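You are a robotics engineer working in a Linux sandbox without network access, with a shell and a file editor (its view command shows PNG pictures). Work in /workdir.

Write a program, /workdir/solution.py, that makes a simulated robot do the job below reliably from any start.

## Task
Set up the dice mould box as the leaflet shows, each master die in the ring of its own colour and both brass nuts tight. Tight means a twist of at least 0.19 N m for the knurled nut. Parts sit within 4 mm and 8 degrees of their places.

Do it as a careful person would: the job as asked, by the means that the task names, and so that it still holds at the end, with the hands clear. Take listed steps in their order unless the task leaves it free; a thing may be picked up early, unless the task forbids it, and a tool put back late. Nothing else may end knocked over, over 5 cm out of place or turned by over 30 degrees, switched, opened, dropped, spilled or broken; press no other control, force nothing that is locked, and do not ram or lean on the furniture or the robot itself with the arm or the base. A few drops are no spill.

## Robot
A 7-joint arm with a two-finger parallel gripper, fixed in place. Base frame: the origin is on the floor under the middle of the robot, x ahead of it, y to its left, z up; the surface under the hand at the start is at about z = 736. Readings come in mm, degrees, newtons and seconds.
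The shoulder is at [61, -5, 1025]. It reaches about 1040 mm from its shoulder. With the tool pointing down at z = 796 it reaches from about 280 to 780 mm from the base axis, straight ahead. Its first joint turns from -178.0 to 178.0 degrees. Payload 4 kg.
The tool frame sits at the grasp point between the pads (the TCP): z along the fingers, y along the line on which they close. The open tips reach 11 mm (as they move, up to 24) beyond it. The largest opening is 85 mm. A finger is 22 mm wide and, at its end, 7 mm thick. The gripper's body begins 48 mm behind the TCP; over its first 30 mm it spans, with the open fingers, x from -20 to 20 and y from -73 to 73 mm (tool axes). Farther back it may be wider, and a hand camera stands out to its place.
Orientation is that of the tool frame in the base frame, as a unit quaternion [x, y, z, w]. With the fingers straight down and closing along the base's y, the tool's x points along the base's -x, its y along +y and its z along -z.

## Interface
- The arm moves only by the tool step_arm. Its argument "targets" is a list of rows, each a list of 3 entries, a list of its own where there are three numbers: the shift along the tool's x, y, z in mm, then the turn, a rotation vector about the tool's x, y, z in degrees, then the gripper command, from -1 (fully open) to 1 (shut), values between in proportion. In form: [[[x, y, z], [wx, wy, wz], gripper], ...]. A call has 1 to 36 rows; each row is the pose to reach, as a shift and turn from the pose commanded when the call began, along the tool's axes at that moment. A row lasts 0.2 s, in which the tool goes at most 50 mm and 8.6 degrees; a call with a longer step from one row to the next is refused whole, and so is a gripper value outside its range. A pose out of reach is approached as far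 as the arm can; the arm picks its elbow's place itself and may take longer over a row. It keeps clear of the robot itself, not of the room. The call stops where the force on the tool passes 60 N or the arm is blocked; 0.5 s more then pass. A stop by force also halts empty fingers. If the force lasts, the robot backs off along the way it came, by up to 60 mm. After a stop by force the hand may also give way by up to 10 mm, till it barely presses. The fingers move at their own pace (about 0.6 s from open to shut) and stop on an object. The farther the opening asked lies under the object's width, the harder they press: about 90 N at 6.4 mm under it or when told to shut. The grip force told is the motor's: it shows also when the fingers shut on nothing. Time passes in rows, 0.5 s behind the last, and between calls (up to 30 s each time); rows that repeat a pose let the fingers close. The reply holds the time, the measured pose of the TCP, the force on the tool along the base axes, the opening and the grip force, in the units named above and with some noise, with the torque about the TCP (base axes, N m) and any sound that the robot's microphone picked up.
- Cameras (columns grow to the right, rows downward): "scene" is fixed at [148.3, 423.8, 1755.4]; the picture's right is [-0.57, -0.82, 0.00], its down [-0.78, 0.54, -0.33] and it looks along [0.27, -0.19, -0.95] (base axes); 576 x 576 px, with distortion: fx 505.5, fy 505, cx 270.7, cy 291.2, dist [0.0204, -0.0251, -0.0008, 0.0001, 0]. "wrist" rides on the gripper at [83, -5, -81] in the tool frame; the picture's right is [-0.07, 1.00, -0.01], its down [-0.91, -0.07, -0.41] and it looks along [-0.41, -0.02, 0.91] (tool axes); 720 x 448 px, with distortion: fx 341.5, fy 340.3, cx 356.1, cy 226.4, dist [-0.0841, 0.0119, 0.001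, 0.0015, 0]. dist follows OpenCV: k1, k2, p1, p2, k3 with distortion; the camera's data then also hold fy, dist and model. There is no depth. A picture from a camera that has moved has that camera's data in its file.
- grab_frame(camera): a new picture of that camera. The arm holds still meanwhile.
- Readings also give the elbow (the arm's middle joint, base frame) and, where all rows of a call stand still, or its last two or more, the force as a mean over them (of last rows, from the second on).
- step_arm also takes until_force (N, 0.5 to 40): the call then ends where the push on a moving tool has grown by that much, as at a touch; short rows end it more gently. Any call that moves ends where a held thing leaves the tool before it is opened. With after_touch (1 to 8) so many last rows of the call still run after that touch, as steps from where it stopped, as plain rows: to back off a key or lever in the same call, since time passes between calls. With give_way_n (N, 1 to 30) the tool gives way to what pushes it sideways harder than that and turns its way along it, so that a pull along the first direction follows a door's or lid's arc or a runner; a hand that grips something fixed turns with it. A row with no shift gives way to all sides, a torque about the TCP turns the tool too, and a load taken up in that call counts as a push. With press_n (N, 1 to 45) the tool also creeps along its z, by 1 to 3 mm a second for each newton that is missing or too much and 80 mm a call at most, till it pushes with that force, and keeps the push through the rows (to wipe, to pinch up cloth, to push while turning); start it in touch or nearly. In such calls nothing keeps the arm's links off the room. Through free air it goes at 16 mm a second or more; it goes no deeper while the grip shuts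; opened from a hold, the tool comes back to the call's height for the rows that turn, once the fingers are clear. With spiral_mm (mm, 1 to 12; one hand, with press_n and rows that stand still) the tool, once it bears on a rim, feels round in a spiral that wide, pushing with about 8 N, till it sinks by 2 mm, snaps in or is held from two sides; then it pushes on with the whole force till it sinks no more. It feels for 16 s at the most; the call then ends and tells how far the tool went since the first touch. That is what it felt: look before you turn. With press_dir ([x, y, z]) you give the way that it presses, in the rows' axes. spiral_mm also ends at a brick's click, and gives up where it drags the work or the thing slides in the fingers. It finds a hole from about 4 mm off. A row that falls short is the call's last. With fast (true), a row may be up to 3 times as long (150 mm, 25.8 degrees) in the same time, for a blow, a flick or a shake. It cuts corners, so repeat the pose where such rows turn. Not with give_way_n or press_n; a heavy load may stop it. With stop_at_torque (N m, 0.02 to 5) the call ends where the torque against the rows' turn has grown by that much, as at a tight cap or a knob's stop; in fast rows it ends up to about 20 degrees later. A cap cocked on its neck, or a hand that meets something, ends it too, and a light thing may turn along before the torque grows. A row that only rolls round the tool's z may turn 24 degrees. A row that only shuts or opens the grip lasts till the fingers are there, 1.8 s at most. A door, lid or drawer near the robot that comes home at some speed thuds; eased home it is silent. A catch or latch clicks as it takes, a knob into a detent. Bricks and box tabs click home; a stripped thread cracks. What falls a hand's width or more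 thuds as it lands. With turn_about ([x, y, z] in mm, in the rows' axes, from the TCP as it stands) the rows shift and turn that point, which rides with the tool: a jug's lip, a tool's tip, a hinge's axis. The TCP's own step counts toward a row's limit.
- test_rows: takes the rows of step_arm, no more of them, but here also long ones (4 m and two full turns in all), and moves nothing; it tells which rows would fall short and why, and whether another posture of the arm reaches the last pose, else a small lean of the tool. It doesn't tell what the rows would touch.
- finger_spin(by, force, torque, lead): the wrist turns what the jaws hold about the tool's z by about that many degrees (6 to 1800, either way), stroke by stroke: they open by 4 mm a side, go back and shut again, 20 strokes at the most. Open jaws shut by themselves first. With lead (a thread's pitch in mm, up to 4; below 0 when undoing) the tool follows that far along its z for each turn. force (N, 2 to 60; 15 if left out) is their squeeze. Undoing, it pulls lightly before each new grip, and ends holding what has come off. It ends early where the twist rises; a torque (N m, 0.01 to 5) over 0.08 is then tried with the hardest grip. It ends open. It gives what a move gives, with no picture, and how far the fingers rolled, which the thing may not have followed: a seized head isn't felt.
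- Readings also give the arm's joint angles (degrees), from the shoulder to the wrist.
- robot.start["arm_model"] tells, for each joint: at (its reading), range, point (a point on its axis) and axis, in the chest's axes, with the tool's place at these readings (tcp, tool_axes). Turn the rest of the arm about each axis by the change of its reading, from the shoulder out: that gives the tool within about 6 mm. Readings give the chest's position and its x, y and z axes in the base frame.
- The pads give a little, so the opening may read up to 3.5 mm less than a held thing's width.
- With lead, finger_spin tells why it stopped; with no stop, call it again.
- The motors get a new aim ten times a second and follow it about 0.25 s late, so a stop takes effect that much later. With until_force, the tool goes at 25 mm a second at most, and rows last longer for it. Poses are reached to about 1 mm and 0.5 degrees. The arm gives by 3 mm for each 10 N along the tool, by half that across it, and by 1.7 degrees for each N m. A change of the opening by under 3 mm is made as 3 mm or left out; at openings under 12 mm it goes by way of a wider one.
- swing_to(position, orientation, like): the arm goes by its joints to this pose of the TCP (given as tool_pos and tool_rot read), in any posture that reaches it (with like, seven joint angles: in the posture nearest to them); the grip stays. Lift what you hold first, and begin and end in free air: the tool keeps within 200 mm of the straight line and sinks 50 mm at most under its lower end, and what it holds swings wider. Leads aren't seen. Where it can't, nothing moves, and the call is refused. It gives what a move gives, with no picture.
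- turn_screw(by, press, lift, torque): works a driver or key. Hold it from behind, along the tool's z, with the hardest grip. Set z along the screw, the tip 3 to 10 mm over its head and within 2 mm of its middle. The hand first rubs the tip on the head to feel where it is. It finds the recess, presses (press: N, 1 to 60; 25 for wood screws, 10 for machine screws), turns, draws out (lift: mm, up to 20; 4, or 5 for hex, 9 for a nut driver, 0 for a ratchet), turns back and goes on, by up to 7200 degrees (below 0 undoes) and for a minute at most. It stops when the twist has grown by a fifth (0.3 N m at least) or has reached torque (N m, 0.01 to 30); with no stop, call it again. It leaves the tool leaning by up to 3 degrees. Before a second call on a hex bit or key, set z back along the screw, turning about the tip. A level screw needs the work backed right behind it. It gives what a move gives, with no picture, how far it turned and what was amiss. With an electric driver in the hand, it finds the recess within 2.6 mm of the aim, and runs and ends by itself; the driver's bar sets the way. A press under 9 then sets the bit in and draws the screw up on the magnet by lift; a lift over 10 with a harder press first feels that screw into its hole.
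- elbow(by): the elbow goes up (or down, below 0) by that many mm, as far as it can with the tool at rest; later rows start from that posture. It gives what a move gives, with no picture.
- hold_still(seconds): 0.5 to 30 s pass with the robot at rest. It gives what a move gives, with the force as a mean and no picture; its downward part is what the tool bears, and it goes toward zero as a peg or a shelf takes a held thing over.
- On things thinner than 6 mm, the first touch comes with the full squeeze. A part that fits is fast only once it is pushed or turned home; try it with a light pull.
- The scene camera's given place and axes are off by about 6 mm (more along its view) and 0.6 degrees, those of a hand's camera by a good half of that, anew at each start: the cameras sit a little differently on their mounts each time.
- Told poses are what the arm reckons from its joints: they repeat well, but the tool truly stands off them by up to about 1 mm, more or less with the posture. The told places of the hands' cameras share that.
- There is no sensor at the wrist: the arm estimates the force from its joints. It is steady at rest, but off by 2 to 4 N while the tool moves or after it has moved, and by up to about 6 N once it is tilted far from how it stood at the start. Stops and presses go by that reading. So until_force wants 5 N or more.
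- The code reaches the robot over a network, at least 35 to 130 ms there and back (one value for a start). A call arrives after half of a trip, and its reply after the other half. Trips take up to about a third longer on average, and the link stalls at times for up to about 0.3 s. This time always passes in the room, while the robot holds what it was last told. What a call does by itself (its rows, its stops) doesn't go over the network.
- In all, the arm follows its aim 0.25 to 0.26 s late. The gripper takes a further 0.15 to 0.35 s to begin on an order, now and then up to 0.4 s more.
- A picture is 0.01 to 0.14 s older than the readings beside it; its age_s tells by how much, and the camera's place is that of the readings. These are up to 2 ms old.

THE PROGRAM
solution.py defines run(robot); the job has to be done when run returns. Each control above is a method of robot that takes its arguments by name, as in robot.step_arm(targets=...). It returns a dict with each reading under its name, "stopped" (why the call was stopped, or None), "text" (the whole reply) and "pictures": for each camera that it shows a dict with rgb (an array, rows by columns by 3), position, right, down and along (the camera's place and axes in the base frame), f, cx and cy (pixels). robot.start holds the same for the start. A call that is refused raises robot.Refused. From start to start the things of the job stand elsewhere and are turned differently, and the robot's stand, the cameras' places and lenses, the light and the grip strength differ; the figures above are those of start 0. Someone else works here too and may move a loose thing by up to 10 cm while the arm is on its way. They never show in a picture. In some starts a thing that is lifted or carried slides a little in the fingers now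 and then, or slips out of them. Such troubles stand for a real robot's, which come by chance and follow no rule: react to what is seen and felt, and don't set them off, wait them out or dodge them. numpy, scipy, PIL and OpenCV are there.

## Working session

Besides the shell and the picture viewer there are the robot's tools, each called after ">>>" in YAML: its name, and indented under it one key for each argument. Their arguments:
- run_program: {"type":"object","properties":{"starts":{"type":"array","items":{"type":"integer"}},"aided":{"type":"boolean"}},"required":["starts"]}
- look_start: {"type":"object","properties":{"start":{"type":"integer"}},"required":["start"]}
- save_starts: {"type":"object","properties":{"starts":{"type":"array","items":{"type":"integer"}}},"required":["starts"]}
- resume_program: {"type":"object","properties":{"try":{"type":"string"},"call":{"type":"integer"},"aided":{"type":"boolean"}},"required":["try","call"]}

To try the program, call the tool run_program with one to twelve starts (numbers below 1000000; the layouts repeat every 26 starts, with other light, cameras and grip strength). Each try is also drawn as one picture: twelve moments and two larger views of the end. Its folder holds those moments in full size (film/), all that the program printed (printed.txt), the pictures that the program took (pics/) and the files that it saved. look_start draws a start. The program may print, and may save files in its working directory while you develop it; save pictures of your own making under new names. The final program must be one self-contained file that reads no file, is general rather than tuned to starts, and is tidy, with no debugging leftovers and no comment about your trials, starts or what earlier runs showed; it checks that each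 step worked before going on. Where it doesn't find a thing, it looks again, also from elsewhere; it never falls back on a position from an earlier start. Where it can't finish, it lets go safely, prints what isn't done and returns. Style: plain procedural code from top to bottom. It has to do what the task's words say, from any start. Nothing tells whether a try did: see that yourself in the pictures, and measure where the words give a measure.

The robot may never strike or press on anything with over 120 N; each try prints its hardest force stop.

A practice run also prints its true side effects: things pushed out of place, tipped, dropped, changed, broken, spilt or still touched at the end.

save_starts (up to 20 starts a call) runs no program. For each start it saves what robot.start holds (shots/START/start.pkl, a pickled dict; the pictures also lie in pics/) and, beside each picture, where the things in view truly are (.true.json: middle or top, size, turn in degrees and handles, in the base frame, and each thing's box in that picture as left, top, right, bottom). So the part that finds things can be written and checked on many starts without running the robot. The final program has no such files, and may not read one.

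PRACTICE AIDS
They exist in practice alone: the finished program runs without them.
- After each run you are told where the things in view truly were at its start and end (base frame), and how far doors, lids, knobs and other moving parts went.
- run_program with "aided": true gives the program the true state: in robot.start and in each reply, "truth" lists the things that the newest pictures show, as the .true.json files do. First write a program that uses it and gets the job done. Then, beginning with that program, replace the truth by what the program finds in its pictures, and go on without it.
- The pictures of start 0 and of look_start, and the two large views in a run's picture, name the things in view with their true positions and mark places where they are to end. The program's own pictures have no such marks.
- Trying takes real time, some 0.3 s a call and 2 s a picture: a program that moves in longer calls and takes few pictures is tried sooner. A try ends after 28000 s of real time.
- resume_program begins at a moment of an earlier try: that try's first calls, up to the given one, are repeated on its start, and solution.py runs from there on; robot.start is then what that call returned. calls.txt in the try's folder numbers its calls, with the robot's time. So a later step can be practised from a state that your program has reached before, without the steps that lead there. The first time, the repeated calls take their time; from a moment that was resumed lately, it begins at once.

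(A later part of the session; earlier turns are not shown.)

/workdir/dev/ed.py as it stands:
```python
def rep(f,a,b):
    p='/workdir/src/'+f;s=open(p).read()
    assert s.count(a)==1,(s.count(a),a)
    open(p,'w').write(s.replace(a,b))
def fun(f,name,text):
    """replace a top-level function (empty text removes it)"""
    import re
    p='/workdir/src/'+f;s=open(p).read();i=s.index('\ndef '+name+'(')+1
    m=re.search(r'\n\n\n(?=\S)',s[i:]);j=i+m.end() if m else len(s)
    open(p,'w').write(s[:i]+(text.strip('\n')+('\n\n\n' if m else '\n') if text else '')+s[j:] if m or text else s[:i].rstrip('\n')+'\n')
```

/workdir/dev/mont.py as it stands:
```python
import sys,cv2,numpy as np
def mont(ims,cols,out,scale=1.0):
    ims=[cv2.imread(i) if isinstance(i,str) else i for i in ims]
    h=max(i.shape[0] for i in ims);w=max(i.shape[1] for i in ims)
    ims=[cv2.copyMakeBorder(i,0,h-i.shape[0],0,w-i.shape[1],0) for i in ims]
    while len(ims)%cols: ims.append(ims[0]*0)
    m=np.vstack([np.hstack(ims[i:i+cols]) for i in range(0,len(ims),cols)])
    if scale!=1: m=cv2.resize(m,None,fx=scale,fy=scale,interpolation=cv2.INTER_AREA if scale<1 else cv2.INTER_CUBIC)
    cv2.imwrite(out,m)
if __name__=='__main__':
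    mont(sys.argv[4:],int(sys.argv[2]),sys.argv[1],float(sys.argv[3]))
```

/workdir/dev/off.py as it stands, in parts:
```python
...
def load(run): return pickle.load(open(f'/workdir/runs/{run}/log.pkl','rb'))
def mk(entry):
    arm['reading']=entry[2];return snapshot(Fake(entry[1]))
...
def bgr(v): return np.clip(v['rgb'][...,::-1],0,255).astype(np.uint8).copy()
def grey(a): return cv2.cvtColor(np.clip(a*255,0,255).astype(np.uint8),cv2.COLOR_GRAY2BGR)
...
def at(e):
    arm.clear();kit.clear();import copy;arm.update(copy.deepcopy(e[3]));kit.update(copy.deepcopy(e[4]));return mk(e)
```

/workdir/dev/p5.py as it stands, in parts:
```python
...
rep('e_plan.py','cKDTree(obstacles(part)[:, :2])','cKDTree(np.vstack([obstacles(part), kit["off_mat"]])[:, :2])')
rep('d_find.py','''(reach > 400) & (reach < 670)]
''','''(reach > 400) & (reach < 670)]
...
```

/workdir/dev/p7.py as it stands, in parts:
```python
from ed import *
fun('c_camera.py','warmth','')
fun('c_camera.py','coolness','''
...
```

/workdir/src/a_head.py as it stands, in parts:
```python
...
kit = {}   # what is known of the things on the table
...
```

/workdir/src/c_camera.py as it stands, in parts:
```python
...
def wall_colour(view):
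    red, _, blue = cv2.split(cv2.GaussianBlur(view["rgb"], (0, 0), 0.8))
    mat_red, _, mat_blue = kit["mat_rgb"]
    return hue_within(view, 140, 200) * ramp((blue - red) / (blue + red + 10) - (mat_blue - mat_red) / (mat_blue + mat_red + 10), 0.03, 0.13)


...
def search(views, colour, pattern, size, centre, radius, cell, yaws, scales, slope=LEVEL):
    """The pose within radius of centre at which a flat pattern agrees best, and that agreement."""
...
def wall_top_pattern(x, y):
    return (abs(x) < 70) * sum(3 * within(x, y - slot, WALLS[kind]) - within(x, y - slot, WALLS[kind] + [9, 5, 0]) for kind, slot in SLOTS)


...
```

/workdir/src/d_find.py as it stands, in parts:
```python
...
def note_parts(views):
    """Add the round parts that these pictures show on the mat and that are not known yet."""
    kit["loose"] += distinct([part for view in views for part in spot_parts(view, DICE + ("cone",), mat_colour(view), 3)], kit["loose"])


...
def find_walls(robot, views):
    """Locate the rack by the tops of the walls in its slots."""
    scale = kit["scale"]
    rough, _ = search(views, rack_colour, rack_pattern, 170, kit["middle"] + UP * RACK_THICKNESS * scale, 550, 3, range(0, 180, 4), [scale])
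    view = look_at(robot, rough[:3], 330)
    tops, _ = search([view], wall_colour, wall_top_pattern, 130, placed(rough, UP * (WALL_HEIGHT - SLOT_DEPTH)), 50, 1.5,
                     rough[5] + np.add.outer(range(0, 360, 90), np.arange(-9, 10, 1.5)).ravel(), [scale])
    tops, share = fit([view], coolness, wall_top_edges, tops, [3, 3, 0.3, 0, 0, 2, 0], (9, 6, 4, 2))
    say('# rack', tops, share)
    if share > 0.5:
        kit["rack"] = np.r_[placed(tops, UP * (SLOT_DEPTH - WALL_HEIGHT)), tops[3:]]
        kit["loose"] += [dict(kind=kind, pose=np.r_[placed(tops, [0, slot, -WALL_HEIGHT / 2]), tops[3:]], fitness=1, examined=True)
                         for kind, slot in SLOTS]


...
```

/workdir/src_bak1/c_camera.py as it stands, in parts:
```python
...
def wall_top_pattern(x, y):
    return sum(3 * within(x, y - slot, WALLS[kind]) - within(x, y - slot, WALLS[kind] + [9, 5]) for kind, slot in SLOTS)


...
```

```bash
cd /workdir && cat src/f_handle.py; cat dev/mk.sh dev/gen.sh dev/inj.py dev/dbg.py 2>/dev/null || cat src/dbg.py
```

```text
# ---------------------------------------------------------------- taking and fitting parts

def pick_out(robot, kind, views):
    """A loose part of this kind whose pose is known, or None."""
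    known = sorted((part for part in kit["loose"] if part["kind"] in lookalikes(kind)), key=lambda part: (part["kind"] != kind, -part["fitness"]))
    for part in strays(views, kind) + known:
        if not part["examined"]:
            examine(robot, part)
        if part["examined"] and part["kind"] == kind:
            return part
    return None


def choose(robot, kind):
    """Find a loose part of this kind, looking first where something went amiss and then over the whole table."""
    views = []
    while kit["doubtful"]:
        set_jaws(robot, 85)
        views.append(look_at(robot, np.r_[kit["doubtful"].pop()[:2], kit["table"]], 380))
    note_parts(views)
    part = pick_out(robot, kind, views) or pick_out(robot, kind, survey(robot))
    if not part:
        raise Setback("it was not found")
    return part


def pose_seen(view, part):
    """The pose of a part by the last picture before it is taken; None if it has gone."""
    kind, guess = part["kind"], part["pose"]
    if is_round(kind):
        return locate([view], kind, guess, 18)
    if kind == "frame":
        pose, share = fit([view], warmth, frame_edges, guess, [3, 3, 0.3, 0, 0, 2, 0], (7, 4, 2))
        say('# frame', pose - guess, share)
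        return pose if share > 0.6 else None
    pose, share = fit([view], coolness, lambda view, pose: wall_edges(kind, guess), guess, [1, 1, 0, 0, 0, 0.5, 0])
    say('# wall', pose - guess, share)
    return pose if share > 0.5 and upright(guess) else guess


def take(robot, part, grip):
    """Look at the part from close by, grip it and lift it."""
    position, axes = grip["position"], grip["axes"]
    set_jaws(robot, grip["opening"])
    travel(robot, position - 50 * axes[:, 2], axes)
    pose = pose_seen(snapshot(robot), part)
    if pose is None:
        forget(part)
        kit["doubtful"].append(part["pose"][:3])
        raise Setback("it is not where it was seen")
    swivel = turn([0, 0, pose[5] - part["pose"][5]])
    position, axes = pose[:3] + swivel @ (position - part["pose"][:3]), swivel @ axes
    position[2], part["pose"] = grip["position"][2], pose
    if np.linalg.norm(position - grip["position"]) > 3 and awkwardness(position, axes, grip["opening"], obstacles(part)) > grip["cost"] + 10:
        raise Setback("it has to be taken from another side")
    glide(robot, position - 36 * axes[:, 2], axes)
    glide(robot, position, pace=5, until_force=9)
    if np.linalg.norm(arm["aim"][0] - position) < 2:
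        width = set_jaws(robot, grip["width"] - 6)
        if -3.6 < width - grip["width"] < (8 if is_round(part["kind"]) and not upright(pose) else 3) and arm["reading"]["grip_force"] > 15:
            reached, reached_axes = tool_pose()
            origin = (pose[:3] - reached) @ reached_axes
            origin[1] = (pose[:3] - position) @ axes[:, 1]
            arm["held"] = dict(part=part, width=width, axes=axes.T @ axes_of(pose), origin=origin)
    forget(part)
    if not arm["held"]:
        kit["doubtful"].append(pose[:3])
        raise Setback("the fingers did not get hold of it")
    lift(robot, 20, pace=7)


def tool_for(point, heading, grip):
    """The tool pose that brings the held part to rest on a point."""
    axes = hand(heading, grip["last_tilt"]) @ grip["hold"] @ arm["held"]["axes"].T
    return point + UP * grip["rise"] - axes @ arm["held"]["origin"], axes


def release(robot, direction):
    """Open the fingers and draw them away."""
    width, arm["held"] = arm["held"]["width"], None
    set_jaws(robot, width + 8)
    glide(robot, arm["aim"][0] + 55 * direction, pace=20)


def set_down(robot, position, axes):
    """Lower the held part till it rests on the mat, at about this tool pose, and leave it there."""
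    travel(robot, position + UP * 20, axes)
    lower(robot, position[2] - 4, force=5, pace=2)
    part, pose = arm["held"]["part"], held_pose()
    release(robot, -axes[:, 2])
    kit["tallest"] = body(part["kind"], pose)[:, 2].max()
    kit["loose"].append(dict(part, pose=pose, fitness=9, examined=False))


def drag(robot, part):
    """Draw a part that the fingers cannot get round into the open, bearing on it with their shut tips."""
    position, axes, shift = plan_dragging(part)
    say('# NOTE drag', shift)
    set_jaws(robot, 0)
    travel(robot, position + UP * 20, axes)
    forget(part)
    kit["doubtful"].append(position + shift / 2)
    lower(robot, position[2] - 8, force=5, pace=2)
    glide(robot, arm["aim"][0] + shift, pace=2, press_n=6)
    lift(robot, 40)


def rearrange(robot, part):
    grip = plan_rearranging(part)
    if grip:
        take(robot, part, grip)
        set_down(robot, *tool_for(grip["point"], grip["heading"], grip))
    else:
        drag(robot, part)


def check_hold(view):
    """See how the frame hangs in the fingers; a die, which the jaws centre, shows how far the camera sits to the side."""
    kind, guess = arm["held"]["part"]["kind"], held_pose()
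    position, axes = tool_pose()
    if kind == "frame":
        pose, share = max((fit([view], warmth, frame_edges, guess, [3, 3, 4, 3, 4, 1, 0], reaches)
                           for reaches in ((5, 3, 2), (16, 12, 8, 5, 3, 2))), key=lambda result: result[1])
        say('# hold', pose - guess, share)
        if share < 0.5:
            raise Setback("it has slid in the fingers")
        arm["held"].update(origin=(pose[:3] - position) @ axes, axes=axes.T @ axes_of(pose))
    elif kind in DICE:
        pose, share = fit([view], lambda view: contrast(view, kind, guess, np.ones(3)),
                          lambda view, pose: round_edges(view, pose, kind), guess, [3, 3, 0, 0, 0, 0, 0], (8, 4, 2))
        aside = (pose - guess)[:3] @ axes[:, 1]
        say('# hold', (pose - guess)[:3] @ axes, round(share, 2))
        if share > 0.7 and abs(aside) < 2:
            arm["mount_error"][0] -= aside / (1.2 + len(kit["fitted"]))


def lead_in(robot, home, depth, entry):
    """Lower the held part toward the tool position at which it is home, till it is in its seat by more than entry.

    Where it meets the rim, it is lifted and tried a little to the side, along a widening spiral.
    """
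    rim, deepest, best, index = home[2] + depth, np.inf, 0, 0
    for trial in range(1, 40):
        height = lower(robot, rim + 3, force=7, pace=4)
        if height < rim + 5:
            height = lower(robot, home[2] - 4, force=7, pace=1.2)
        say('# short', round(height - home[2], 1), trial, (tool_pose()[0] - home) @ tool_pose()[1])
        if height < rim - entry:
            return
        rim = max(rim, height) if height < home[2] + depth + 8 else rim
        deepest, best = (height, index) if height < deepest or index == best else (deepest, best)
        index = best if deepest < rim - entry else trial
        lift(robot, max(rim - height, 0) + 4, pace=4)
        glide(robot, np.r_[home[:2], arm["aim"][0][2]] + 0.5 * np.sqrt(index) * along(137.5 * index))
    raise Setback("it did not go into its seat")


def in_place(robot, view, part):
    """Whether a fitted round part stands in its place, by this picture or by one more; if not, it counts as lost."""
    pose = on_plate(part["place"])
    say('# stands %.2f' % match_silhouette([view], part["kind"], [pose], 3)[1])
    if match_silhouette([view], part["kind"], [pose], 3)[1] > 0.35 or \
            match_silhouette([look_at(robot, pose[:3], 260, 50)], part["kind"], [pose], 3)[1] > 0.35:
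        return True
    kit["fitted"] = [other for other in kit["fitted"] if other is not part]
    kit["doubtful"].append(pose[:3])
    return False


def press_wall(robot, kind, place):
    """Press a wall home with the shut finger tips and check by touch how high it stands."""
    pose = on_plate(place)
    top = placed(pose, UP * WALL_HEIGHT / 2) + UP * tip_reach(0)
    set_jaws(robot, 0)
    glide(robot, top + UP * 30, hand(heading_of(arm["aim"][1])))
    lower(robot, top[2] + 9, force=7, pace=5)
    proud = lower(robot, top[2] - 8, force=12, pace=1.5) - top[2]
    say('# NOTE proud', round(proud, 1))
    lift(robot, 40)
    if proud > 2:
        kit["loose"].append(dict(kind=kind, pose=np.r_[pose[:3] + UP * proud, pose[3:]], fitness=9, examined=True))
    if not -3 < proud <= 2:
        kit["doubtful"].append(pose[:3])
        raise Setback("it does not stand in its groove")


def line_up(robot, seat, side, grip, hover):
    """Bring the held part above its seat and aim it by a picture; returns the tool position at which it is home."""
    for _ in range(3):
        home, axes = tool_for(on_plate(seat)[:3], kit["plate"][5] + side, grip)
        travel(robot, home + UP * 85, axes)
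        lower(robot, home[2] + hover, force=9, pace=5)
        view = snapshot(robot)
        check_hold(view)
        if track_plate(view, kit["plate"]):
            home, axes = tool_for(on_plate(seat)[:3], kit["plate"][5] + side, grip)
            glide(robot, np.r_[home[:2], arm["aim"][0][2]], axes)
            return home
        find_plate_again(robot)
    raise Setback("the plate could not be made out")


def is_fitted(place):
    return any(part["place"] == place for part in kit["fitted"])


def fit_part(robot, kind, place):
    """One attempt to bring a part of this kind to its place, [x, y, z, yaw]; False if it was only made ready for that."""
    if is_fitted(place):
        return True
    part, shape, scale = choose(robot, kind), shape_of(kind), kit["scale"]
    seat = np.add(place, [0, 0, np.vstack(pieces(kind))[:, 2].min(), 0])
    ways, sides, tilts = (crosswise(part), range(0, 360, 15), [0]) if is_round(kind) else (by_faces(part), (0, 180), range(0, 46, 5))
    if kind == "nut":
        sides = azimuth(place) + np.array([0, -45, 45])
    goals = [(on_plate(seat)[:3] + UP * SHORTFALL, on_plate(seat)[5] + side) for side in sides]
    grip = upright(part["pose"]) and plan(part, ways, tilts, PAD_HEIGHTS[shape] * scale, goals)
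    if not grip:
        rearrange(robot, part)
        return False
    take(robot, part, grip)
    depth = SEAT_DEPTHS[shape] * scale
    home = line_up(robot, seat, grip["heading"] - kit["plate"][5], grip, 16 + (WALL_HEIGHT * scale if kind == "short wall" else depth))
    lead_in(robot, home, depth, 3.0 if kind in WALLS else depth - SHORTFALL * scale)
    release(robot, UP)
    if kind in WALLS:
        press_wall(robot, kind, place)
    kit["fitted"].append(dict(kind=kind, place=place))
    view = snapshot(robot)
    track_plate(view, kit["plate"])
    if is_round(kind) and not in_place(robot, view, kit["fitted"][-1]):
        raise Setback("it does not stand in its place")
    return True


def review(robot):
    """Look whether all dice and cones still stand in their places, unless nothing has gone amiss since the last look."""
    if kit["reviewed"]:
        return
    set_jaws(robot, 85)
    view = look_at(robot, kit["plate"][:3], 260)
    if not track_plate(view, kit["plate"]):
        find_plate_again(robot)
    for part in kit["fitted"]:
        if is_round(part["kind"]):
            in_place(robot, view, part)
    kit["reviewed"] = True


def let_go(robot):
    """Free the hand after a setback: a held part is put down on a clear patch of the mat."""
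    if not arm["held"]:
        set_jaws(robot, max(arm["opening"], arm["reading"]["gripper_width"] + 4))
    lift(robot, 20, pace=7)
    if arm["held"]:
        part, (position, axes) = arm["held"]["part"], tool_pose()
        spot, pose = free_spots(part)[0], held_pose()
        swivel = turn([0, 0, bearing(spot) - heading_of(axes)])
        rise = pose[2] - body(part["kind"], pose)[:, 2].min()
        set_down(robot, spot + UP * rise + swivel @ (position - pose[:3]), swivel @ axes)


def persist(robot, name, action, *arguments):
    """Repeat an action till it tells of success, freeing the hand after each setback; False if it never does."""
    if not (action is fit_part and is_fitted(arguments[1]) or action is review): say('## ', name, arm['reading']['clock'])  #DBG
    for _ in range(ATTEMPTS):
        try:
            if arm["held"]:
                let_go(robot)
            if action(robot, *arguments) is not False:
                return True
        except (Setback, robot.Refused) as setback:
            print(f"{name}: {setback}")
            say('# SETBACK', name, setback)
            kit["reviewed"] = False
            with suppress(Setback, robot.Refused):
                let_go(robot)
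    return False
cd /workdir; cat src/[a-z]_*.py $1 dev/dbg.py > solution.py; python3 dev/chk.py
# gen.sh run pic : resume the whole job from that picture
cd /workdir; python3 - <<'PY'
s=open('src/z_run.py').read()
i=s.index('    learn_arm(robot.start)');j=s.index('    to_do = steps()')
open('dev/_gen.py','w').write(s[:i]+'    restore(robot)\n'+s[j:])
PY
python3 dev/res.py $1 $2 dev/_gen.py "$3"


# ---- development: emulated slips
INJ=dict(held=None,due=None,rng=None,n={})
def inject(s,name,k):
    r=s.r;h=arm.get('held')
    if not h or name not in('step_arm','swing_to'): return None
    if INJ['rng'] is None: INJ['rng']=np.random.default_rng(SEED+int(abs(kit['plate'][0])))
    rng=INJ['rng'];clock=arm['reading']['clock']
    if h is not INJ['held']:
        key=len(kit['fitted']);INJ['held']=h;INJ['due']=None
        if not INJ['n'].get(key) and rng.random()<CHANCE.get(shape_of(h['part']['kind']),0): INJ['due']=clock+rng.uniform(*WHEN);INJ['n'][key]=1
    if INJ['due'] is None: return None
    g=float(np.clip(1-arm['opening']/42.5,-1,1));o=float(np.clip(1-(h['width']+9)/42.5,-1,1));p0,R0=tool_pose()
    if name=='step_arm':
        rows=k['targets'];T=max(.2*len(rows),np.linalg.norm(rows[-1][0])/25 if 'until_force' in k else 0)+.6
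        if clock+T<INJ['due']: return None
        i=int(np.clip((INJ['due']-clock)/T,0,.99)*len(rows));rows=(rows+[rows[-1]]*3)[:i+3]
        r.step_arm(**dict(k,targets=[[a,b,o if j>=i else c] for j,(a,b,c) in enumerate(rows)]));s.n+=1
    else:
        p1=np.array(k['position']);R1=Rotation.from_quat(k['orientation']).as_matrix()
        h0,h1=wrap(ht(R0)[0]-bearing(p0)),wrap(ht(R1)[0]-bearing(p1));T=1.2+max(np.linalg.norm(p1-p0)/200,abs(h1-h0)/60)
        if clock+T<INJ['due']: return None
        f=np.clip((INJ['due']-clock)/T,0,1);v=(p1-p0)*min(.05,(1-f)/4);p=p0+(p1-p0)*f-v*2
        R=hand(bearing(p)+h0+f*(h1-h0),ht(R0)[1]+f*(ht(R1)[1]-ht(R0)[1]));j=posture(p,R,2)
        if j is None: return None
        r.swing_to(position=p.tolist(),orientation=Rotation.from_matrix(R).as_quat().tolist(),like=j.tolist())
        r.step_arm(targets=[[(v*j@R).tolist(),[0,0,0],o] for j in (1,2,3,4)]);s.n+=2
    say('# NOTE injected drop of',h['part']['kind'],'in',name)
    return r.step_arm(targets=[[[0,0,0],[0,0,0],g]])


# ---- development wrapper: logs calls and pictures
import pickle,time,traceback
np.set_printoptions(precision=2,suppress=True,linewidth=170)
LOG=[];OUT=[]
def say(*a): OUT.append(' '.join(str(x) for x in a))
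def ht(R): return np.degrees([np.arctan2(R[0,1],-R[1,1]),np.arctan2(R[2,0],-R[2,2]),R[2,1]])
class Spy:
    def __init__(s,r): s.r=r;s.start=r.start;s.Refused=r.Refused;s.n=0
    def __getattr__(s,name):
        def call(**k):
            r=globals().get('inject',lambda *a:0)(s,name,k) or getattr(s.r,name)(**k);s.n+=1
            st='/'.join(f.name for f in traceback.extract_stack()[:-1] if f.name in globals() and f.name not in('run','main','step','swing','snapshot','job','persist','fit_part','glide','travel'))
            if name=='grab_frame':
                import copy
                LOG.append((st,r,arm['reading'],copy.deepcopy({a:b for a,b in arm.items() if a!='reading'}),copy.deepcopy(kit),s.n));say(s.n,'PIC',len(LOG)-1,st)
            elif 'tool_pos' in r:
                R=Rotation.from_quat(r['tool_rot']).as_matrix()
                extra=[l for l in r['text'].split('\n') if l.split(':')[0] not in ('clock','tool_pos','tool_rot','force','torque','gripper_width','grip_force','joint angles','elbow','chest position','chest axes','truth','mean force') and not l.startswith('joints allow')]
                say(s.n,name[:5],st,{a:b for a,b in k.items() if a not in('targets','position','orientation','like')} or '','t',r['clock'],'p',*r['tool_pos'],'h',*ht(R).round(1),'F',*r['force'],'T',*r['torque'],'w',r['gripper_width'],r['grip_force'],*extra)
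            return r
        return call
job=run
def run(robot):
    t=time.time()
    try: job(Spy(robot))
    finally:
        pickle.dump(LOG,open('log.pkl','wb'));open('trace.txt','w').write('\n'.join(OUT)+'\n');print('real',round(time.time()-t))
```

```bash
cd /workdir/dev && grep -c -E "LOOP|FAIL" t5.out; cat off.py; cat t10.py; cat n1.py; cat t9.py; cat res.py; cat sum.py
```

```text
0
# offline helpers: loads the sources, replays logged pictures
import glob,pickle,sys,json,time
sys.path.insert(0,'/workdir/dev')
from mont import mont
for f in sorted(glob.glob('/workdir/src/[a-y]_*.py')): exec(compile(open(f).read(),f,'exec'))
np.set_printoptions(precision=2,suppress=True,linewidth=170)
class Fake:
    def __init__(s,r): s.r=r
    def grab_frame(s,camera): return s.r
def load(run): return pickle.load(open(f'/workdir/runs/{run}/log.pkl','rb'))
def mk(entry):
    arm['reading']=entry[2];return snapshot(Fake(entry[1]))
def begin(n): kit.clear();learn_arm(pickle.load(open(f'/workdir/shots/{n}/start.pkl','rb')))
def truth(n): return json.load(open(f'/workdir/shots/{n}/pics/000_scene.true.json'))['things']
def bgr(v): return np.clip(v['rgb'][...,::-1],0,255).astype(np.uint8).copy()
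def grey(a): return cv2.cvtColor(np.clip(a*255,0,255).astype(np.uint8),cv2.COLOR_GRAY2BGR)
def dots(im,uv,c=(0,255,255),r=0):
    for p in np.reshape(uv,(-1,2)): cv2.circle(im,tuple(np.round(p).astype(int).tolist()),r,c,-1)
    return im
def crop(v,P,pad=14,size=300,img=None):
    uv=project(v,P);a=np.clip(uv.min(0)-pad,0,[700,430]).astype(int);b=np.clip(uv.max(0)+pad,a+10,[720,448]).astype(int)
    z=size/max(b-a)
    im=cv2.resize((bgr(v) if img is None else img)[a[1]:b[1],a[0]:b[0]],None,fx=z,fy=z,interpolation=cv2.INTER_CUBIC)
    return dots(im,(uv-a+.5)*z-.5,(255,255,255),1 if z>2 else 0)
QUIET=[False]
def say(*a):
    if not QUIET[0]: print(*a)
def ht(R): return np.degrees([np.arctan2(R[0,1],-R[1,1]),np.arctan2(R[2,0],-R[2,2]),R[2,1]])
def at(e):
    arm.clear();kit.clear();import copy;arm.update(copy.deepcopy(e[3]));kit.update(copy.deepcopy(e[4]));return mk(e)
from off import *
import off

# replay survey spotting and wall finding on logged pictures
for n in (101,102,103,104,105,106,108,109):
    L=load(f'020_start{n}');k=next(i for i,e in enumerate(L) if e[0].endswith('take'))
    at(L[k]);views=[mk(e) for e in L[:7]];kit['loose']=[];note_parts(views)
    from collections import Counter
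    print(n,dict(Counter(p['kind'] for p in kit['loose'])))
    v=mk(L[k-2]);off.look_at=lambda *a:v;old=kit.pop('rack');find_walls(None,views);print(kit['rack']-old)
    v=mk(L[k-1]);find_frame(None,views)
    keep=kit['loose']
    for kind in DICE+('cone',):
        kit['loose']=[p for p in keep if p['kind'] not in lookalikes(kind)]
        S=strays(views,kind);print('   ',kind,*['%.2f%s'%(p['fitness'],'' if min(np.linalg.norm(p['pose'][:2]-q['pose'][:2]) for q in keep if q['kind'] in lookalikes(kind))<15 else '!'+str(round(floor_at(p['pose'])-kit['table']))) for p in S],end='')
    print()
from off import *
import off
run=sys.argv[1];L=load(run);ims=[]
for i in map(int,sys.argv[2:]):
    v=at(L[i]);m=(part_colour(v,'nut')*v['open']>0.5).astype(np.uint8)
    n,lab,st,c=cv2.connectedComponentsWithStats(m)
    k=min(range(1,n),key=lambda k:np.hypot(*(c[k]-[360,240]))-0.2*st[k,4]**.5*10 if st[k,4]>100 else 1e9)
    x,y=c[k].astype(int);r=int(max(st[k,2:4])*0.9)
    im=cv2.resize(bgr(v)[max(y-r,0):y+r,max(x-r,0):x+r],(240,240),interpolation=cv2.INTER_CUBIC);cv2.putText(im,str(i),(4,18),0,.6,(255,255,255),2);ims.append(im)
mont(ims,4,'/workdir/m1.png',1)
exec(open('/workdir/dev/t5.py').read().split("if __name__")[0])
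rng=np.random.default_rng(int(sys.argv[1]));t0=time.time();from collections import Counter;C=Counter();lo,hi=map(int,sys.argv[3:5])
for it in range(int(sys.argv[2])):
    n=int(rng.integers(26));world(n);s=kit['scale'];k=int(rng.integers(lo,hi));S=places()
    for i,(kind,place) in enumerate(S[:k+1]):
        P=[p for p in kit['loose'] if p['kind']==kind]
        if P: forget(P[-1])
        if i<k: kit['fitted'].append(dict(kind=kind,place=place))
    while True:
        c=(kit.get('rack',kit['plate']) if kind in WALLS else kit['plate'])[:3]+np.r_[rng.normal(size=2)*[70,160][it%2],0]
        pose=np.r_[0,0,0,0,rng.choice([51,90,180]) if kind=='nut' else 90,rng.uniform(0,360),s]
        if kind in WALLS: pose[3:5]=rng.choice([0,90,90]),0
        pts=body(kind,pose);pose[:3]=np.r_[(c-(pts.min(0)+pts.max(0))/2)[:2],floor_at(c)-pts[:,2].min()]
        O=obstacles();O=O[O[:,2]>floor_at(c)+1];pts=body(kind,pose);pts=np.vstack([pts,(pts+pts.mean(0))/2,pts.mean(0)])
        r=np.linalg.norm((c-arm['shoulder'])[:2]);d=cKDTree(O[:,:2]).query(pts[:,:2])[0].min()
        if d>3.5 and 300<r<830:break
    part=dict(kind=kind,pose=pose);kit['loose'].append(part);out=chain(part,place,8)
    bad=out[-1] in('FAIL','LOOP');C[(shape_of(kind),out[-1] if bad else len(out))]+=1
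    if bad or it<6: print(n,kind,pose[:6],'r%d'%r,'floor',round(floor_at(c)-kit['table']),'gap %.0f'%d,*out)
print(sorted(C.items(),key=str),time.time()-t0)
# usage: res.py run pic file  -> solution.py with the state of that picture embedded; call restore(robot) first
import sys,pickle,base64,subprocess
L=pickle.load(open(f'/workdir/runs/{sys.argv[1]}/log.pkl','rb'));e=L[int(sys.argv[2])]
blob=base64.b64encode(pickle.dumps((e[3],e[4]))).decode()
open('/workdir/dev/_res.py','w').write(open(sys.argv[3]).read()+(open('/workdir/dev/inj.py').read()+sys.argv[4]+'\n' if sys.argv[4] else '')+f'''

def restore(robot):
    import pickle,base64
    a,k=pickle.loads(base64.b64decode({blob!r}));arm.update(a);kit.update(k)
    arm['reading']=robot.hold_still(seconds=0.5)
    if 'tallest' not in kit:
        g=block((-400,-1000,kit['table']),(1100,1000,kit['table']),(10,10,1));kit.update(reviewed=True,tallest=0.,off_mat=g[cKDTree(kit['mat']).query(g)[0]>70])
        for p in kit['loose']:
            if p['kind'] in WALLS: p['pose'][2]+=28*kit['scale']
''')
subprocess.run(['sh','/workdir/dev/mk.sh','dev/_res.py']);print('resume at call',e[5])
# short report of runs: sum.py prefix [v]
import sys,glob,re,numpy as np
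for d in sorted(glob.glob(f'/workdir/runs/{sys.argv[1]}*')):
    try: T=open(d+'/trace.txt').read().split('\n')
    except FileNotFoundError: continue
    print('==',d.split('/')[-1]);stp='';last='';seen={}
    def nums(l): return [float(x) for x in re.findall(r'-?\d+\.?\d*(?:e-?\d+)?',l)]
    def col(p,i): return [nums(l)[i] for l in T if l.startswith(p)] or [np.nan]
    for l in T:
        if l.startswith('## '): stp=' '.join(l[4:].replace('fitting ','').split()[:-1])
        if l[:1].isdigit(): last=l.split()[0]
        if l.startswith(('# SETBACK','# NOTE')+(('# twists',) if len(sys.argv)>2 else ())) and 'proud' not in l and 'slipped' not in l:
            seen[l]=seen.get(l,0)+1
            if seen[l]<3: print(' ',last,re.sub(r'(\.\d)\d{3,}',r'\1',re.sub(r' +',' ',l[2:170])))
        elif 'heard' in l or ('stopped' in l and 'as much as was asked' not in l and 'torque grew' not in l):
            print(' ',last,stp,*l.split()[1:3],'t',re.search(r' t ([\d.]+)',l)[1],re.sub(r'; the commanded.*','',l[l.index(' w '):])[:100])
    tr=col('# short',1);n=[int(a) for a,b in zip(tr,tr[1:]+[1]) if b==1]
    print('  stands min %.2f'%min(col('# stands',0)),'pecks',*n,'proud',*col('# NOTE proud',0))
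```

```bash
cd /workdir/dev && cat > t11.py <<'E'
from off import *
import off
from collections import Counter
runs=[d.split('/')[-1] for d in sorted(glob.glob('/workdir/runs/022_*')+glob.glob('/workdir/runs/025_*'))]
for run in runs:
    try: L=load(run)
    except Exception as e: print(run,e);continue
    k=next((i for i,e in enumerate(L) if 'find_walls' in e[0]),None)
    if k is None: continue
    at(L[k]);kit.setdefault('tallest',0);views=[mk(e) for e in L[:7]];kit['loose']=[];note_parts(views)
    print(run,dict(Counter(p['kind'] for p in kit['loose'])))
    v=mk(L[k]);off.look_at=lambda *a:v;kit.pop('rack',0);find_walls(None,views)
E
python3 t11.py 2>&1 | cut -c1-200
```

```text
022_start101 {'green': 1, 'pink': 1, 'orange': 1, 'purple': 1, 'cone': 4, 'nut': 2, 'blue': 1, 'yellow': 2, 'red': 1}
# rack [  -2.26 -534.62  799.09    0.      0.      3.14    1.01] 0.9929577464788732
022_start102 {'yellow': 1, 'orange': 1, 'blue': 1, 'nut': 2, 'cone': 4, 'green': 1, 'pink': 1, 'red': 1, 'purple': 1}
# rack [ 630.91 -149.04  797.38    0.      0.     93.33    0.94] 1.0
022_start103 {'blue': 1, 'pink': 1, 'green': 1, 'orange': 1, 'cone': 4, 'red': 1, 'nut': 2, 'purple': 1, 'yellow': 1}
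# rack [ 591.15 -298.16  796.37    0.      0.     90.27    1.  ] 1.0
022_start104 {'orange': 1, 'red': 1, 'blue': 1, 'green': 1, 'nut': 2, 'pink': 1, 'cone': 5, 'yellow': 1, 'purple': 1}
# rack [597.02 -69.73 791.98   0.     0.    96.71   0.94] 0.9295774647887324
022_start106 {'yellow': 1, 'cone': 6, 'nut': 2, 'green': 1, 'red': 1, 'pink': 1, 'blue': 1, 'purple': 1, 'orange': 1}
# rack [  99.98 -687.43  787.6     0.      0.     38.42    0.94] 0.9859154929577465
022_start108 {'red': 1, 'blue': 1, 'cone': 4, 'pink': 1, 'purple': 1, 'yellow': 1, 'orange': 1, 'nut': 2, 'green': 1}
# rack [ 580.59 -129.08  809.92    0.      0.     93.67    1.03] 0.09090909090909091
022_start109 {'red': 1, 'green': 1, 'nut': 2, 'purple': 1, 'cone': 4, 'orange': 1, 'yellow': 1, 'pink': 1, 'blue': 1}
# rack [ 639.44 -101.83  789.15    0.      0.     96.73    0.93] 0.8181818181818182
022_start110 {'orange': 1, 'yellow': 1, 'blue': 1, 'green': 1, 'nut': 2, 'pink': 1, 'cone': 4, 'purple': 1, 'red': 1}
# rack [570.35 -42.53 787.02   0.     0.    90.51   0.94] 0.8943661971830986
022_start111 {'yellow': 1, 'nut': 2, 'red': 1, 'blue': 1, 'cone': 4, 'pink': 1, 'orange': 1, 'green': 1, 'purple': 1}
# rack [ 564.59 -107.45  795.49    0.      0.     85.5     0.95] 0.9964788732394366
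022_start112 {'red': 1, 'cone': 4, 'nut': 2, 'green': 1, 'yellow': 1, 'purple': 1, 'orange': 1, 'blue': 1, 'pink': 1}
# rack [ 610.69 -136.32  806.89    0.      0.     90.35    0.96] 0.9929577464788732
025_start101 {'green': 1, 'pink': 1, 'cone': 4, 'orange': 1, 'purple': 1, 'blue': 1, 'nut': 2, 'yellow': 2, 'red': 1}
# rack [  -2.31 -534.37  799.4     0.      0.      3.14    1.01] 1.0
025_start103 {'blue': 1, 'yellow': 1, 'pink': 1, 'cone': 4, 'orange': 1, 'green': 1, 'nut': 2, 'purple': 1, 'red': 1}
# rack [ 591.31 -298.04  795.74    0.      0.     90.27    1.  ] 1.0
025_start106 {'yellow': 1, 'nut': 2, 'cone': 4, 'green': 1, 'red': 1, 'pink': 1, 'blue': 1, 'orange': 1, 'purple': 1}
# rack [ 100.45 -687.51  787.82    0.      0.     38.53    0.94] 1.0
025_start108 {'red': 1, 'blue': 1, 'cone': 4, 'green': 1, 'purple': 1, 'pink': 1, 'yellow': 1, 'orange': 1, 'nut': 2}
# rack [ 581.13 -137.18  809.7     0.      0.     93.67    1.03] 0.9964788732394366
025_start109 {'red': 1, 'nut': 3, 'purple': 1, 'green': 1, 'orange': 1, 'cone': 5, 'pink': 1, 'blue': 1}
# rack [ 639.45 -101.62  789.14    0.      0.     96.61    0.93] 0.7727272727272727
```

```bash
cd /workdir && sh dev/gen.sh 022_start104 81 "" && sed -i 's/^    to_do = steps()$/    to_do = steps(); kit["doubtful"].append(kit["rack"][:3])/' solution.py && grep -n 'to_do = steps' solution.py; cd dev; (nohup sh -c "python3 t9.py 1 60 0 11 > t9a.out 2>&1; python3 t9.py 2 40 16 18 > t9b.out 2>&1" >/dev/null 2>&1 &)
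```

```text
resume at call 446
1677:    to_do = steps(); kit["doubtful"].append(kit["rack"][:3])
1716:    to_do = steps(); kit["doubtful"].append(kit["rack"][:3])
```

```bash
cd /workdir/dev && cat > t12.py <<'E'
from off import *
import off
ims=[]
for run in ('022_start108','025_start109'):
    L=load(run);k=next(i for i,e in enumerate(L) if 'find_walls' in e[0])
    v=at(L[k]);ims+=[bgr(v),grey(wall_colour(v))]
    print(kit['mat_rgb'])
mont(ims,2,'/workdir/m1.png',0.9)
E
python3 t12.py
```

```text
[100.98 142.09 111.37]
[70.32 96.82 93.49]
```

View /workdir/m1.png

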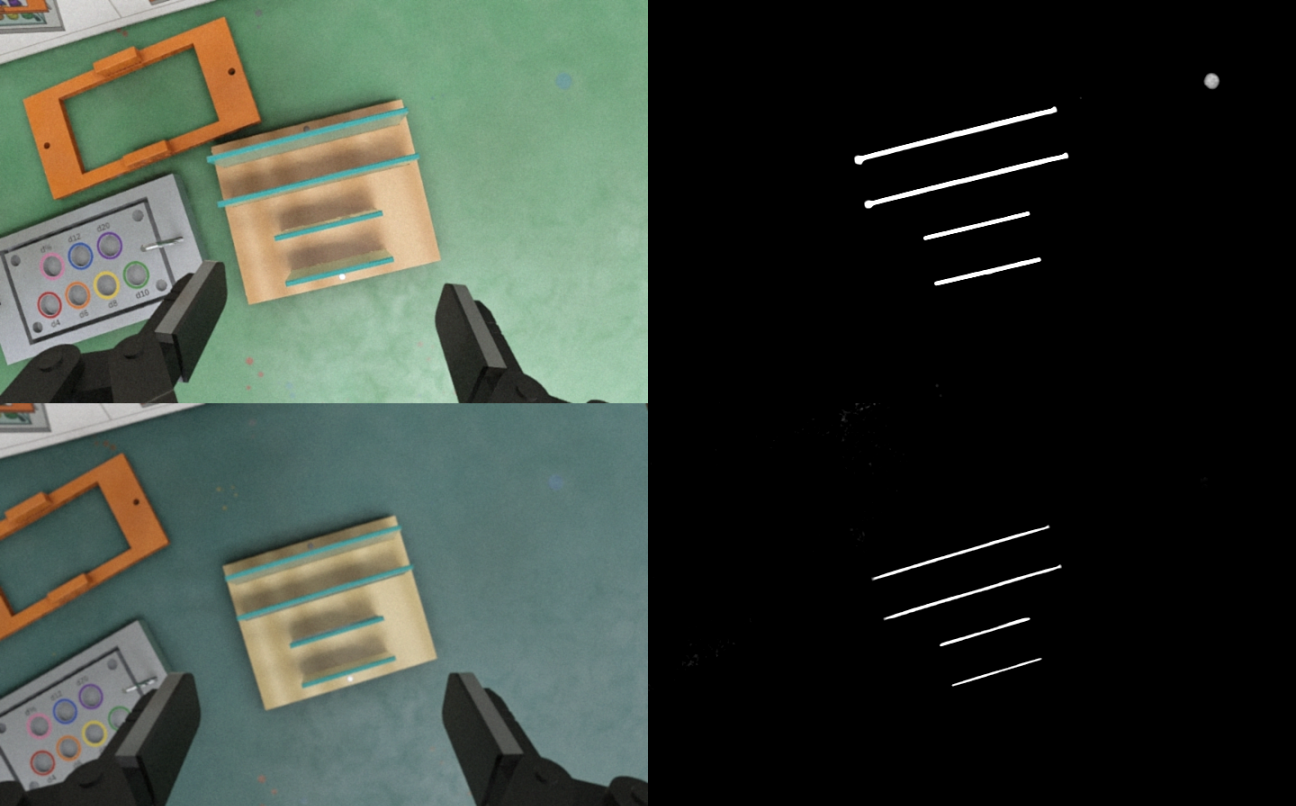

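```bash
cd /workdir/dev && python3 - <<'E'
from ed import *
rep('c_camera.py','return (abs(x) < 70) * sum(3 * within','return sum(3 * within')
rep('d_find.py','''np.arange(-9, 10, 1.5)).ravel(), [scale])
''','''np.arange(-9, 10, 1.5)).ravel(), [scale])
    tops, _ = search([view], wall_colour, wall_top_pattern, 130, tops[:3], 15, 0.7, tops[5] + np.arange(-1.5, 1.6, 0.3), [scale])
''')
E
python3 t11.py 2>&1 | grep rack | cut -c1-80; cat t9a.out t9b.out | cut -c1-220
```

```text
# rack [  -2.23 -534.62  799.09    0.      0.      3.13    1.01] 0.9929577464788
# rack [ 630.91 -149.04  797.38    0.      0.     93.33    0.94] 1.0
# rack [ 591.15 -298.15  796.37    0.      0.     90.27    1.  ] 1.0
# rack [597.01 -69.72 791.98   0.     0.    96.71   0.94] 0.9330985915492958
# rack [  99.96 -687.44  787.59    0.      0.     38.42    0.94] 0.9859154929577
# rack [ 581.16 -137.77  809.76    0.      0.     93.67    1.03] 0.9929577464788
# rack [ 639.44 -101.83  789.15    0.      0.     96.73    0.93] 0.8181818181818
# rack [570.35 -42.54 787.02   0.     0.    90.51   0.94] 0.8943661971830986
# rack [ 564.59 -107.47  795.5     0.      0.     85.5     0.95] 0.9964788732394
# rack [ 610.69 -136.32  806.89    0.      0.     90.35    0.96] 0.9929577464788
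# rack [  -2.3  -534.37  799.4     0.      0.      3.14    1.01] 1.0
# rack [ 591.31 -298.03  795.74    0.      0.     90.27    1.  ] 1.0
# rack [ 100.45 -687.51  787.82    0.      0.     38.53    0.94] 1.0
# rack [ 581.13 -137.22  809.7     0.      0.     93.67    1.03] 0.9964788732394
# rack [ 639.45 -101.61  789.14    0.      0.     96.61    0.93] 0.8181818181818
12 orange [512.77  46.7  768.77   0.    90.   297.97] r461 floor 18 gap 11 1:0>0 9:-15>64 6:0>0
6 yellow [633.17 245.13 759.07   0.    90.   271.26] r616 floor 17 gap 25 11:-25>65 13:0>0
21 orange [424.83  94.98 748.96   0.    90.   353.07] r395 floor 0 gap 11 17:5>5 5:-15>64 6:0>0
19 cone [574.32 239.85 757.22   0.    90.    41.71] r576 floor 17 gap 5 29:-20>59 5:0>0
11 red [507.89 227.9  741.66   0.    90.   330.23] r513 floor 0 gap 4 11:5>5 3:0>0 3:0>0 3:0>0 3:0>0 3:0>0 3:0>0 3:0>0 LOOP
11 purple [558.11 -73.71 741.66   0.    90.   183.42] r484 floor 0 gap 10 2:0>0 10:-35>55 2:0>0
[(('cone', 2), 8), (('cone', 3), 9), (('die', 'LOOP'), 1), (('die', 2), 29), (('die', 3), 12), (('die', 8), 1)] 69.54088616371155
```

```bash
cd /workdir && sh dev/gen.sh 022_start104 81 "" && sed -i 's/^    to_do = steps()$/    to_do = steps(); kit["doubtful"].append(kit["rack"][:3])/' solution.py; cat dev/t5.py
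```

```text
resume at call 446
from off import *
import off
QUIET[0]=True
N={'four':'red','six-':'orange','eigh':'yellow','ten-':'green','perc':'pink','twel':'blue','twen':'purple','regi':'cone','shor':'short wall','long':'long wall','clam':'frame','knur':'nut'}
exec(open('/workdir/src/z_run.py').read())
def world(n):
    begin(n);T=truth(n);s=T[0]['size'][0]/256;z=T[0]['foot_top_z'][0]
    kit.update(table=z,scale=s,plate=np.r_[T[0]['centre'][:2],z+18*s,0,0,T[0]['yaw'],s],fitted=[],rings=list(DICE))
    kit['loose']=[dict(kind=N[t['name'][:4]],pose=np.r_[t['centre'][:2],t['foot_top_z'][0]+8*s*('clamp' in t['name'])+28*s*('wall' in t['name']),0,0,t['yaw'],s]) for t in T[1:]]
    W=[p['pose'] for p in kit['loose'] if p['kind'] in WALLS]
    if len(W)==4: kit['rack']=np.r_[np.mean(W,0)[:2],z+16*s,W[0][3:]]
    g=block((-200,-800,z),(900,800,z),(10,10,1));r=np.linalg.norm((g-arm['shoulder'])[:,:2],axis=1);kit['mat']=g[(r>400)&(r<670)&(np.linalg.norm(g-kit['plate'][:3],axis=1)<500)];kit['off_mat']=g[cKDTree(kit['mat']).query(g)[0]>70]
def places():
    out=[]
    for s in steps():
        if s[1] is fit_part and s[2:] not in out: out.append(s[2:])
    return out
class Got(Exception): pass
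def decide(part,place):
    "what fit_part would do: ('fit'|'move'|'drag'|'fail', grip)"
    off.choose=lambda r,k:part
    def take(r,p,g): raise Got('move' if sys._getframe(1).f_code.co_name=='rearrange' else 'fit',g)
    def drag(r,p): raise Got('drag',plan_dragging(p))
    off.take=take;off.drag=drag
    try: fit_part(None,part['kind'],place)
    except Got as e: return e.args
    except Setback: return 'fail',None
def chain(part,place,n=6):
    out=[]
    for j in range(n):
        what,g=decide(part,place)
        if what=='fail': return out+['FAIL']
        if what=='drag':
            part['pose']=part['pose'].copy();part['pose'][:3]+=g[2];part['pose'][2]+=floor_at(middle_of(part))-body(part['kind'],part['pose'])[:,2].min();out.append('drag');continue
        out.append('%d:%d>%d'%(g['cost'],round(ht(g['axes'])[1]),round(g['last_tilt'])))
        if what=='fit': return out
        R=hand(g['heading'],g['last_tilt'])@g['hold']
        if part['kind'] in WALLS and R[2,2]<-.5: R=R@np.diag([1,-1,-1])
        part['pose']=pose_from(g['point']+UP*g['rise'],R)
    return out+['LOOP']
if __name__=='__main__':
  for n in list(range(26))+[27]:
    world(n);t0=time.time();out=[]
    for kind,place in places():
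        P=[p for p in kit['loose'] if p['kind']==kind]
        if P: out.append(kind[0]+'+'.join(chain(P[0],place)).replace(':0>0',''));forget(P[0])
        kit['fitted'].append(dict(kind=kind,place=place))
    print(n,*out,'%.0fs'%(time.time()-t0))
```

>>> resume_program:
  try: "022_start104"
  call: 446

```text
start 104: the program ran to its end; ended at 2465 s after 743 calls; force stops 0; side effects: none; picture: runs/027_start104/film.png
truly, at the start (base frame, mm): mould plate middle [489.0, 135.0, 776.0], turned 8.0 degrees; four-sided master die middle [554.0, 571.0, 753.0], turned -100.0 degrees; six-sided master die middle [359.0, 445.0, 757.0], turned 152.0 degrees; eight-sided master die middle [537.0, 638.0, 756.0], turned -30.0 degrees; ten-sided master die middle [340.0, 527.0, 756.0], turned -93.0 degrees; percentile master die middle [663.0, 478.0, 756.0], turned -70.0 degrees; twelve-sided master die middle [316.0, 360.0, 756.0], turned 20.0 degrees; twenty-sided master die middle [620.0, 536.0, 757.0], turned -162.0 degrees; register cone middle [299.0, 445.0, 747.0], turned -60.0 degrees; register cone middle [487.0, 388.0, 747.0], turned 69.0 degrees; register cone middle [489.0, 499.0, 747.0], turned 55.0 degrees; register cone middle [689.0, 445.0, 747.0], turned -21.0 degrees; short mould wall middle [539.0, -76.0, 766.0], turned -83.0 degrees; short mould wall middle [578.0, -72.0, 766.0], turned -83.0 degrees; long mould wall middle [617.0, -67.0, 766.0], turned -83.0 degrees; long mould wall middle [656.0, -63.0, 766.0], turned -83.0 degrees
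truly, at the end (base frame, mm): mould plate middle [488.0, 137.0, 776.0], turned 7.0 degrees; four-sided master die middle [440.0, 112.0, 764.0], turned -128.0 degrees; six-sided master die middle [474.0, 116.0, 768.0], turned 103.0 degrees; eight-sided master die middle [507.0, 121.0, 768.0], turned -75.0 degrees; ten-sided master die middle [541.0, 125.0, 767.0], turned -162.0 degrees; percentile master die middle [452.0, 150.0, 767.0], turned -99.0 degrees; twelve-sided master die middle [485.0, 155.0, 767.0], turned -12.0 degrees; twenty-sided master die middle [519.0, 159.0, 768.0], turned 177.0 degrees; register cone middle [554.0, 183.0, 758.0], turned -112.0 degrees; register cone middle [412.0, 164.0, 758.0], turned 49.0 degrees; register cone middle [565.0, 110.0, 758.0], turned -31.0 degrees; register cone middle [421.0, 92.0, 758.0], turned -126.0 degrees; short mould wall middle [403.0, 127.0, 770.0], turned 98.0 degrees; short mould wall middle [572.0, 148.0, 770.0], turned 98.0 degrees; long mould wall middle [494.0, 88.0, 770.0], turned 7.0 degrees; long mould wall middle [481.0, 186.0, 770.0], turned 8.0 degrees
fitting a nut: it slipped out of the fingers
fitting a nut: it slipped out of the fingers
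fitting a nut: it slipped out of the fingers
fitting a nut: the arm did not get there
The mould box is set up and both nuts are tight.
real 1472
```

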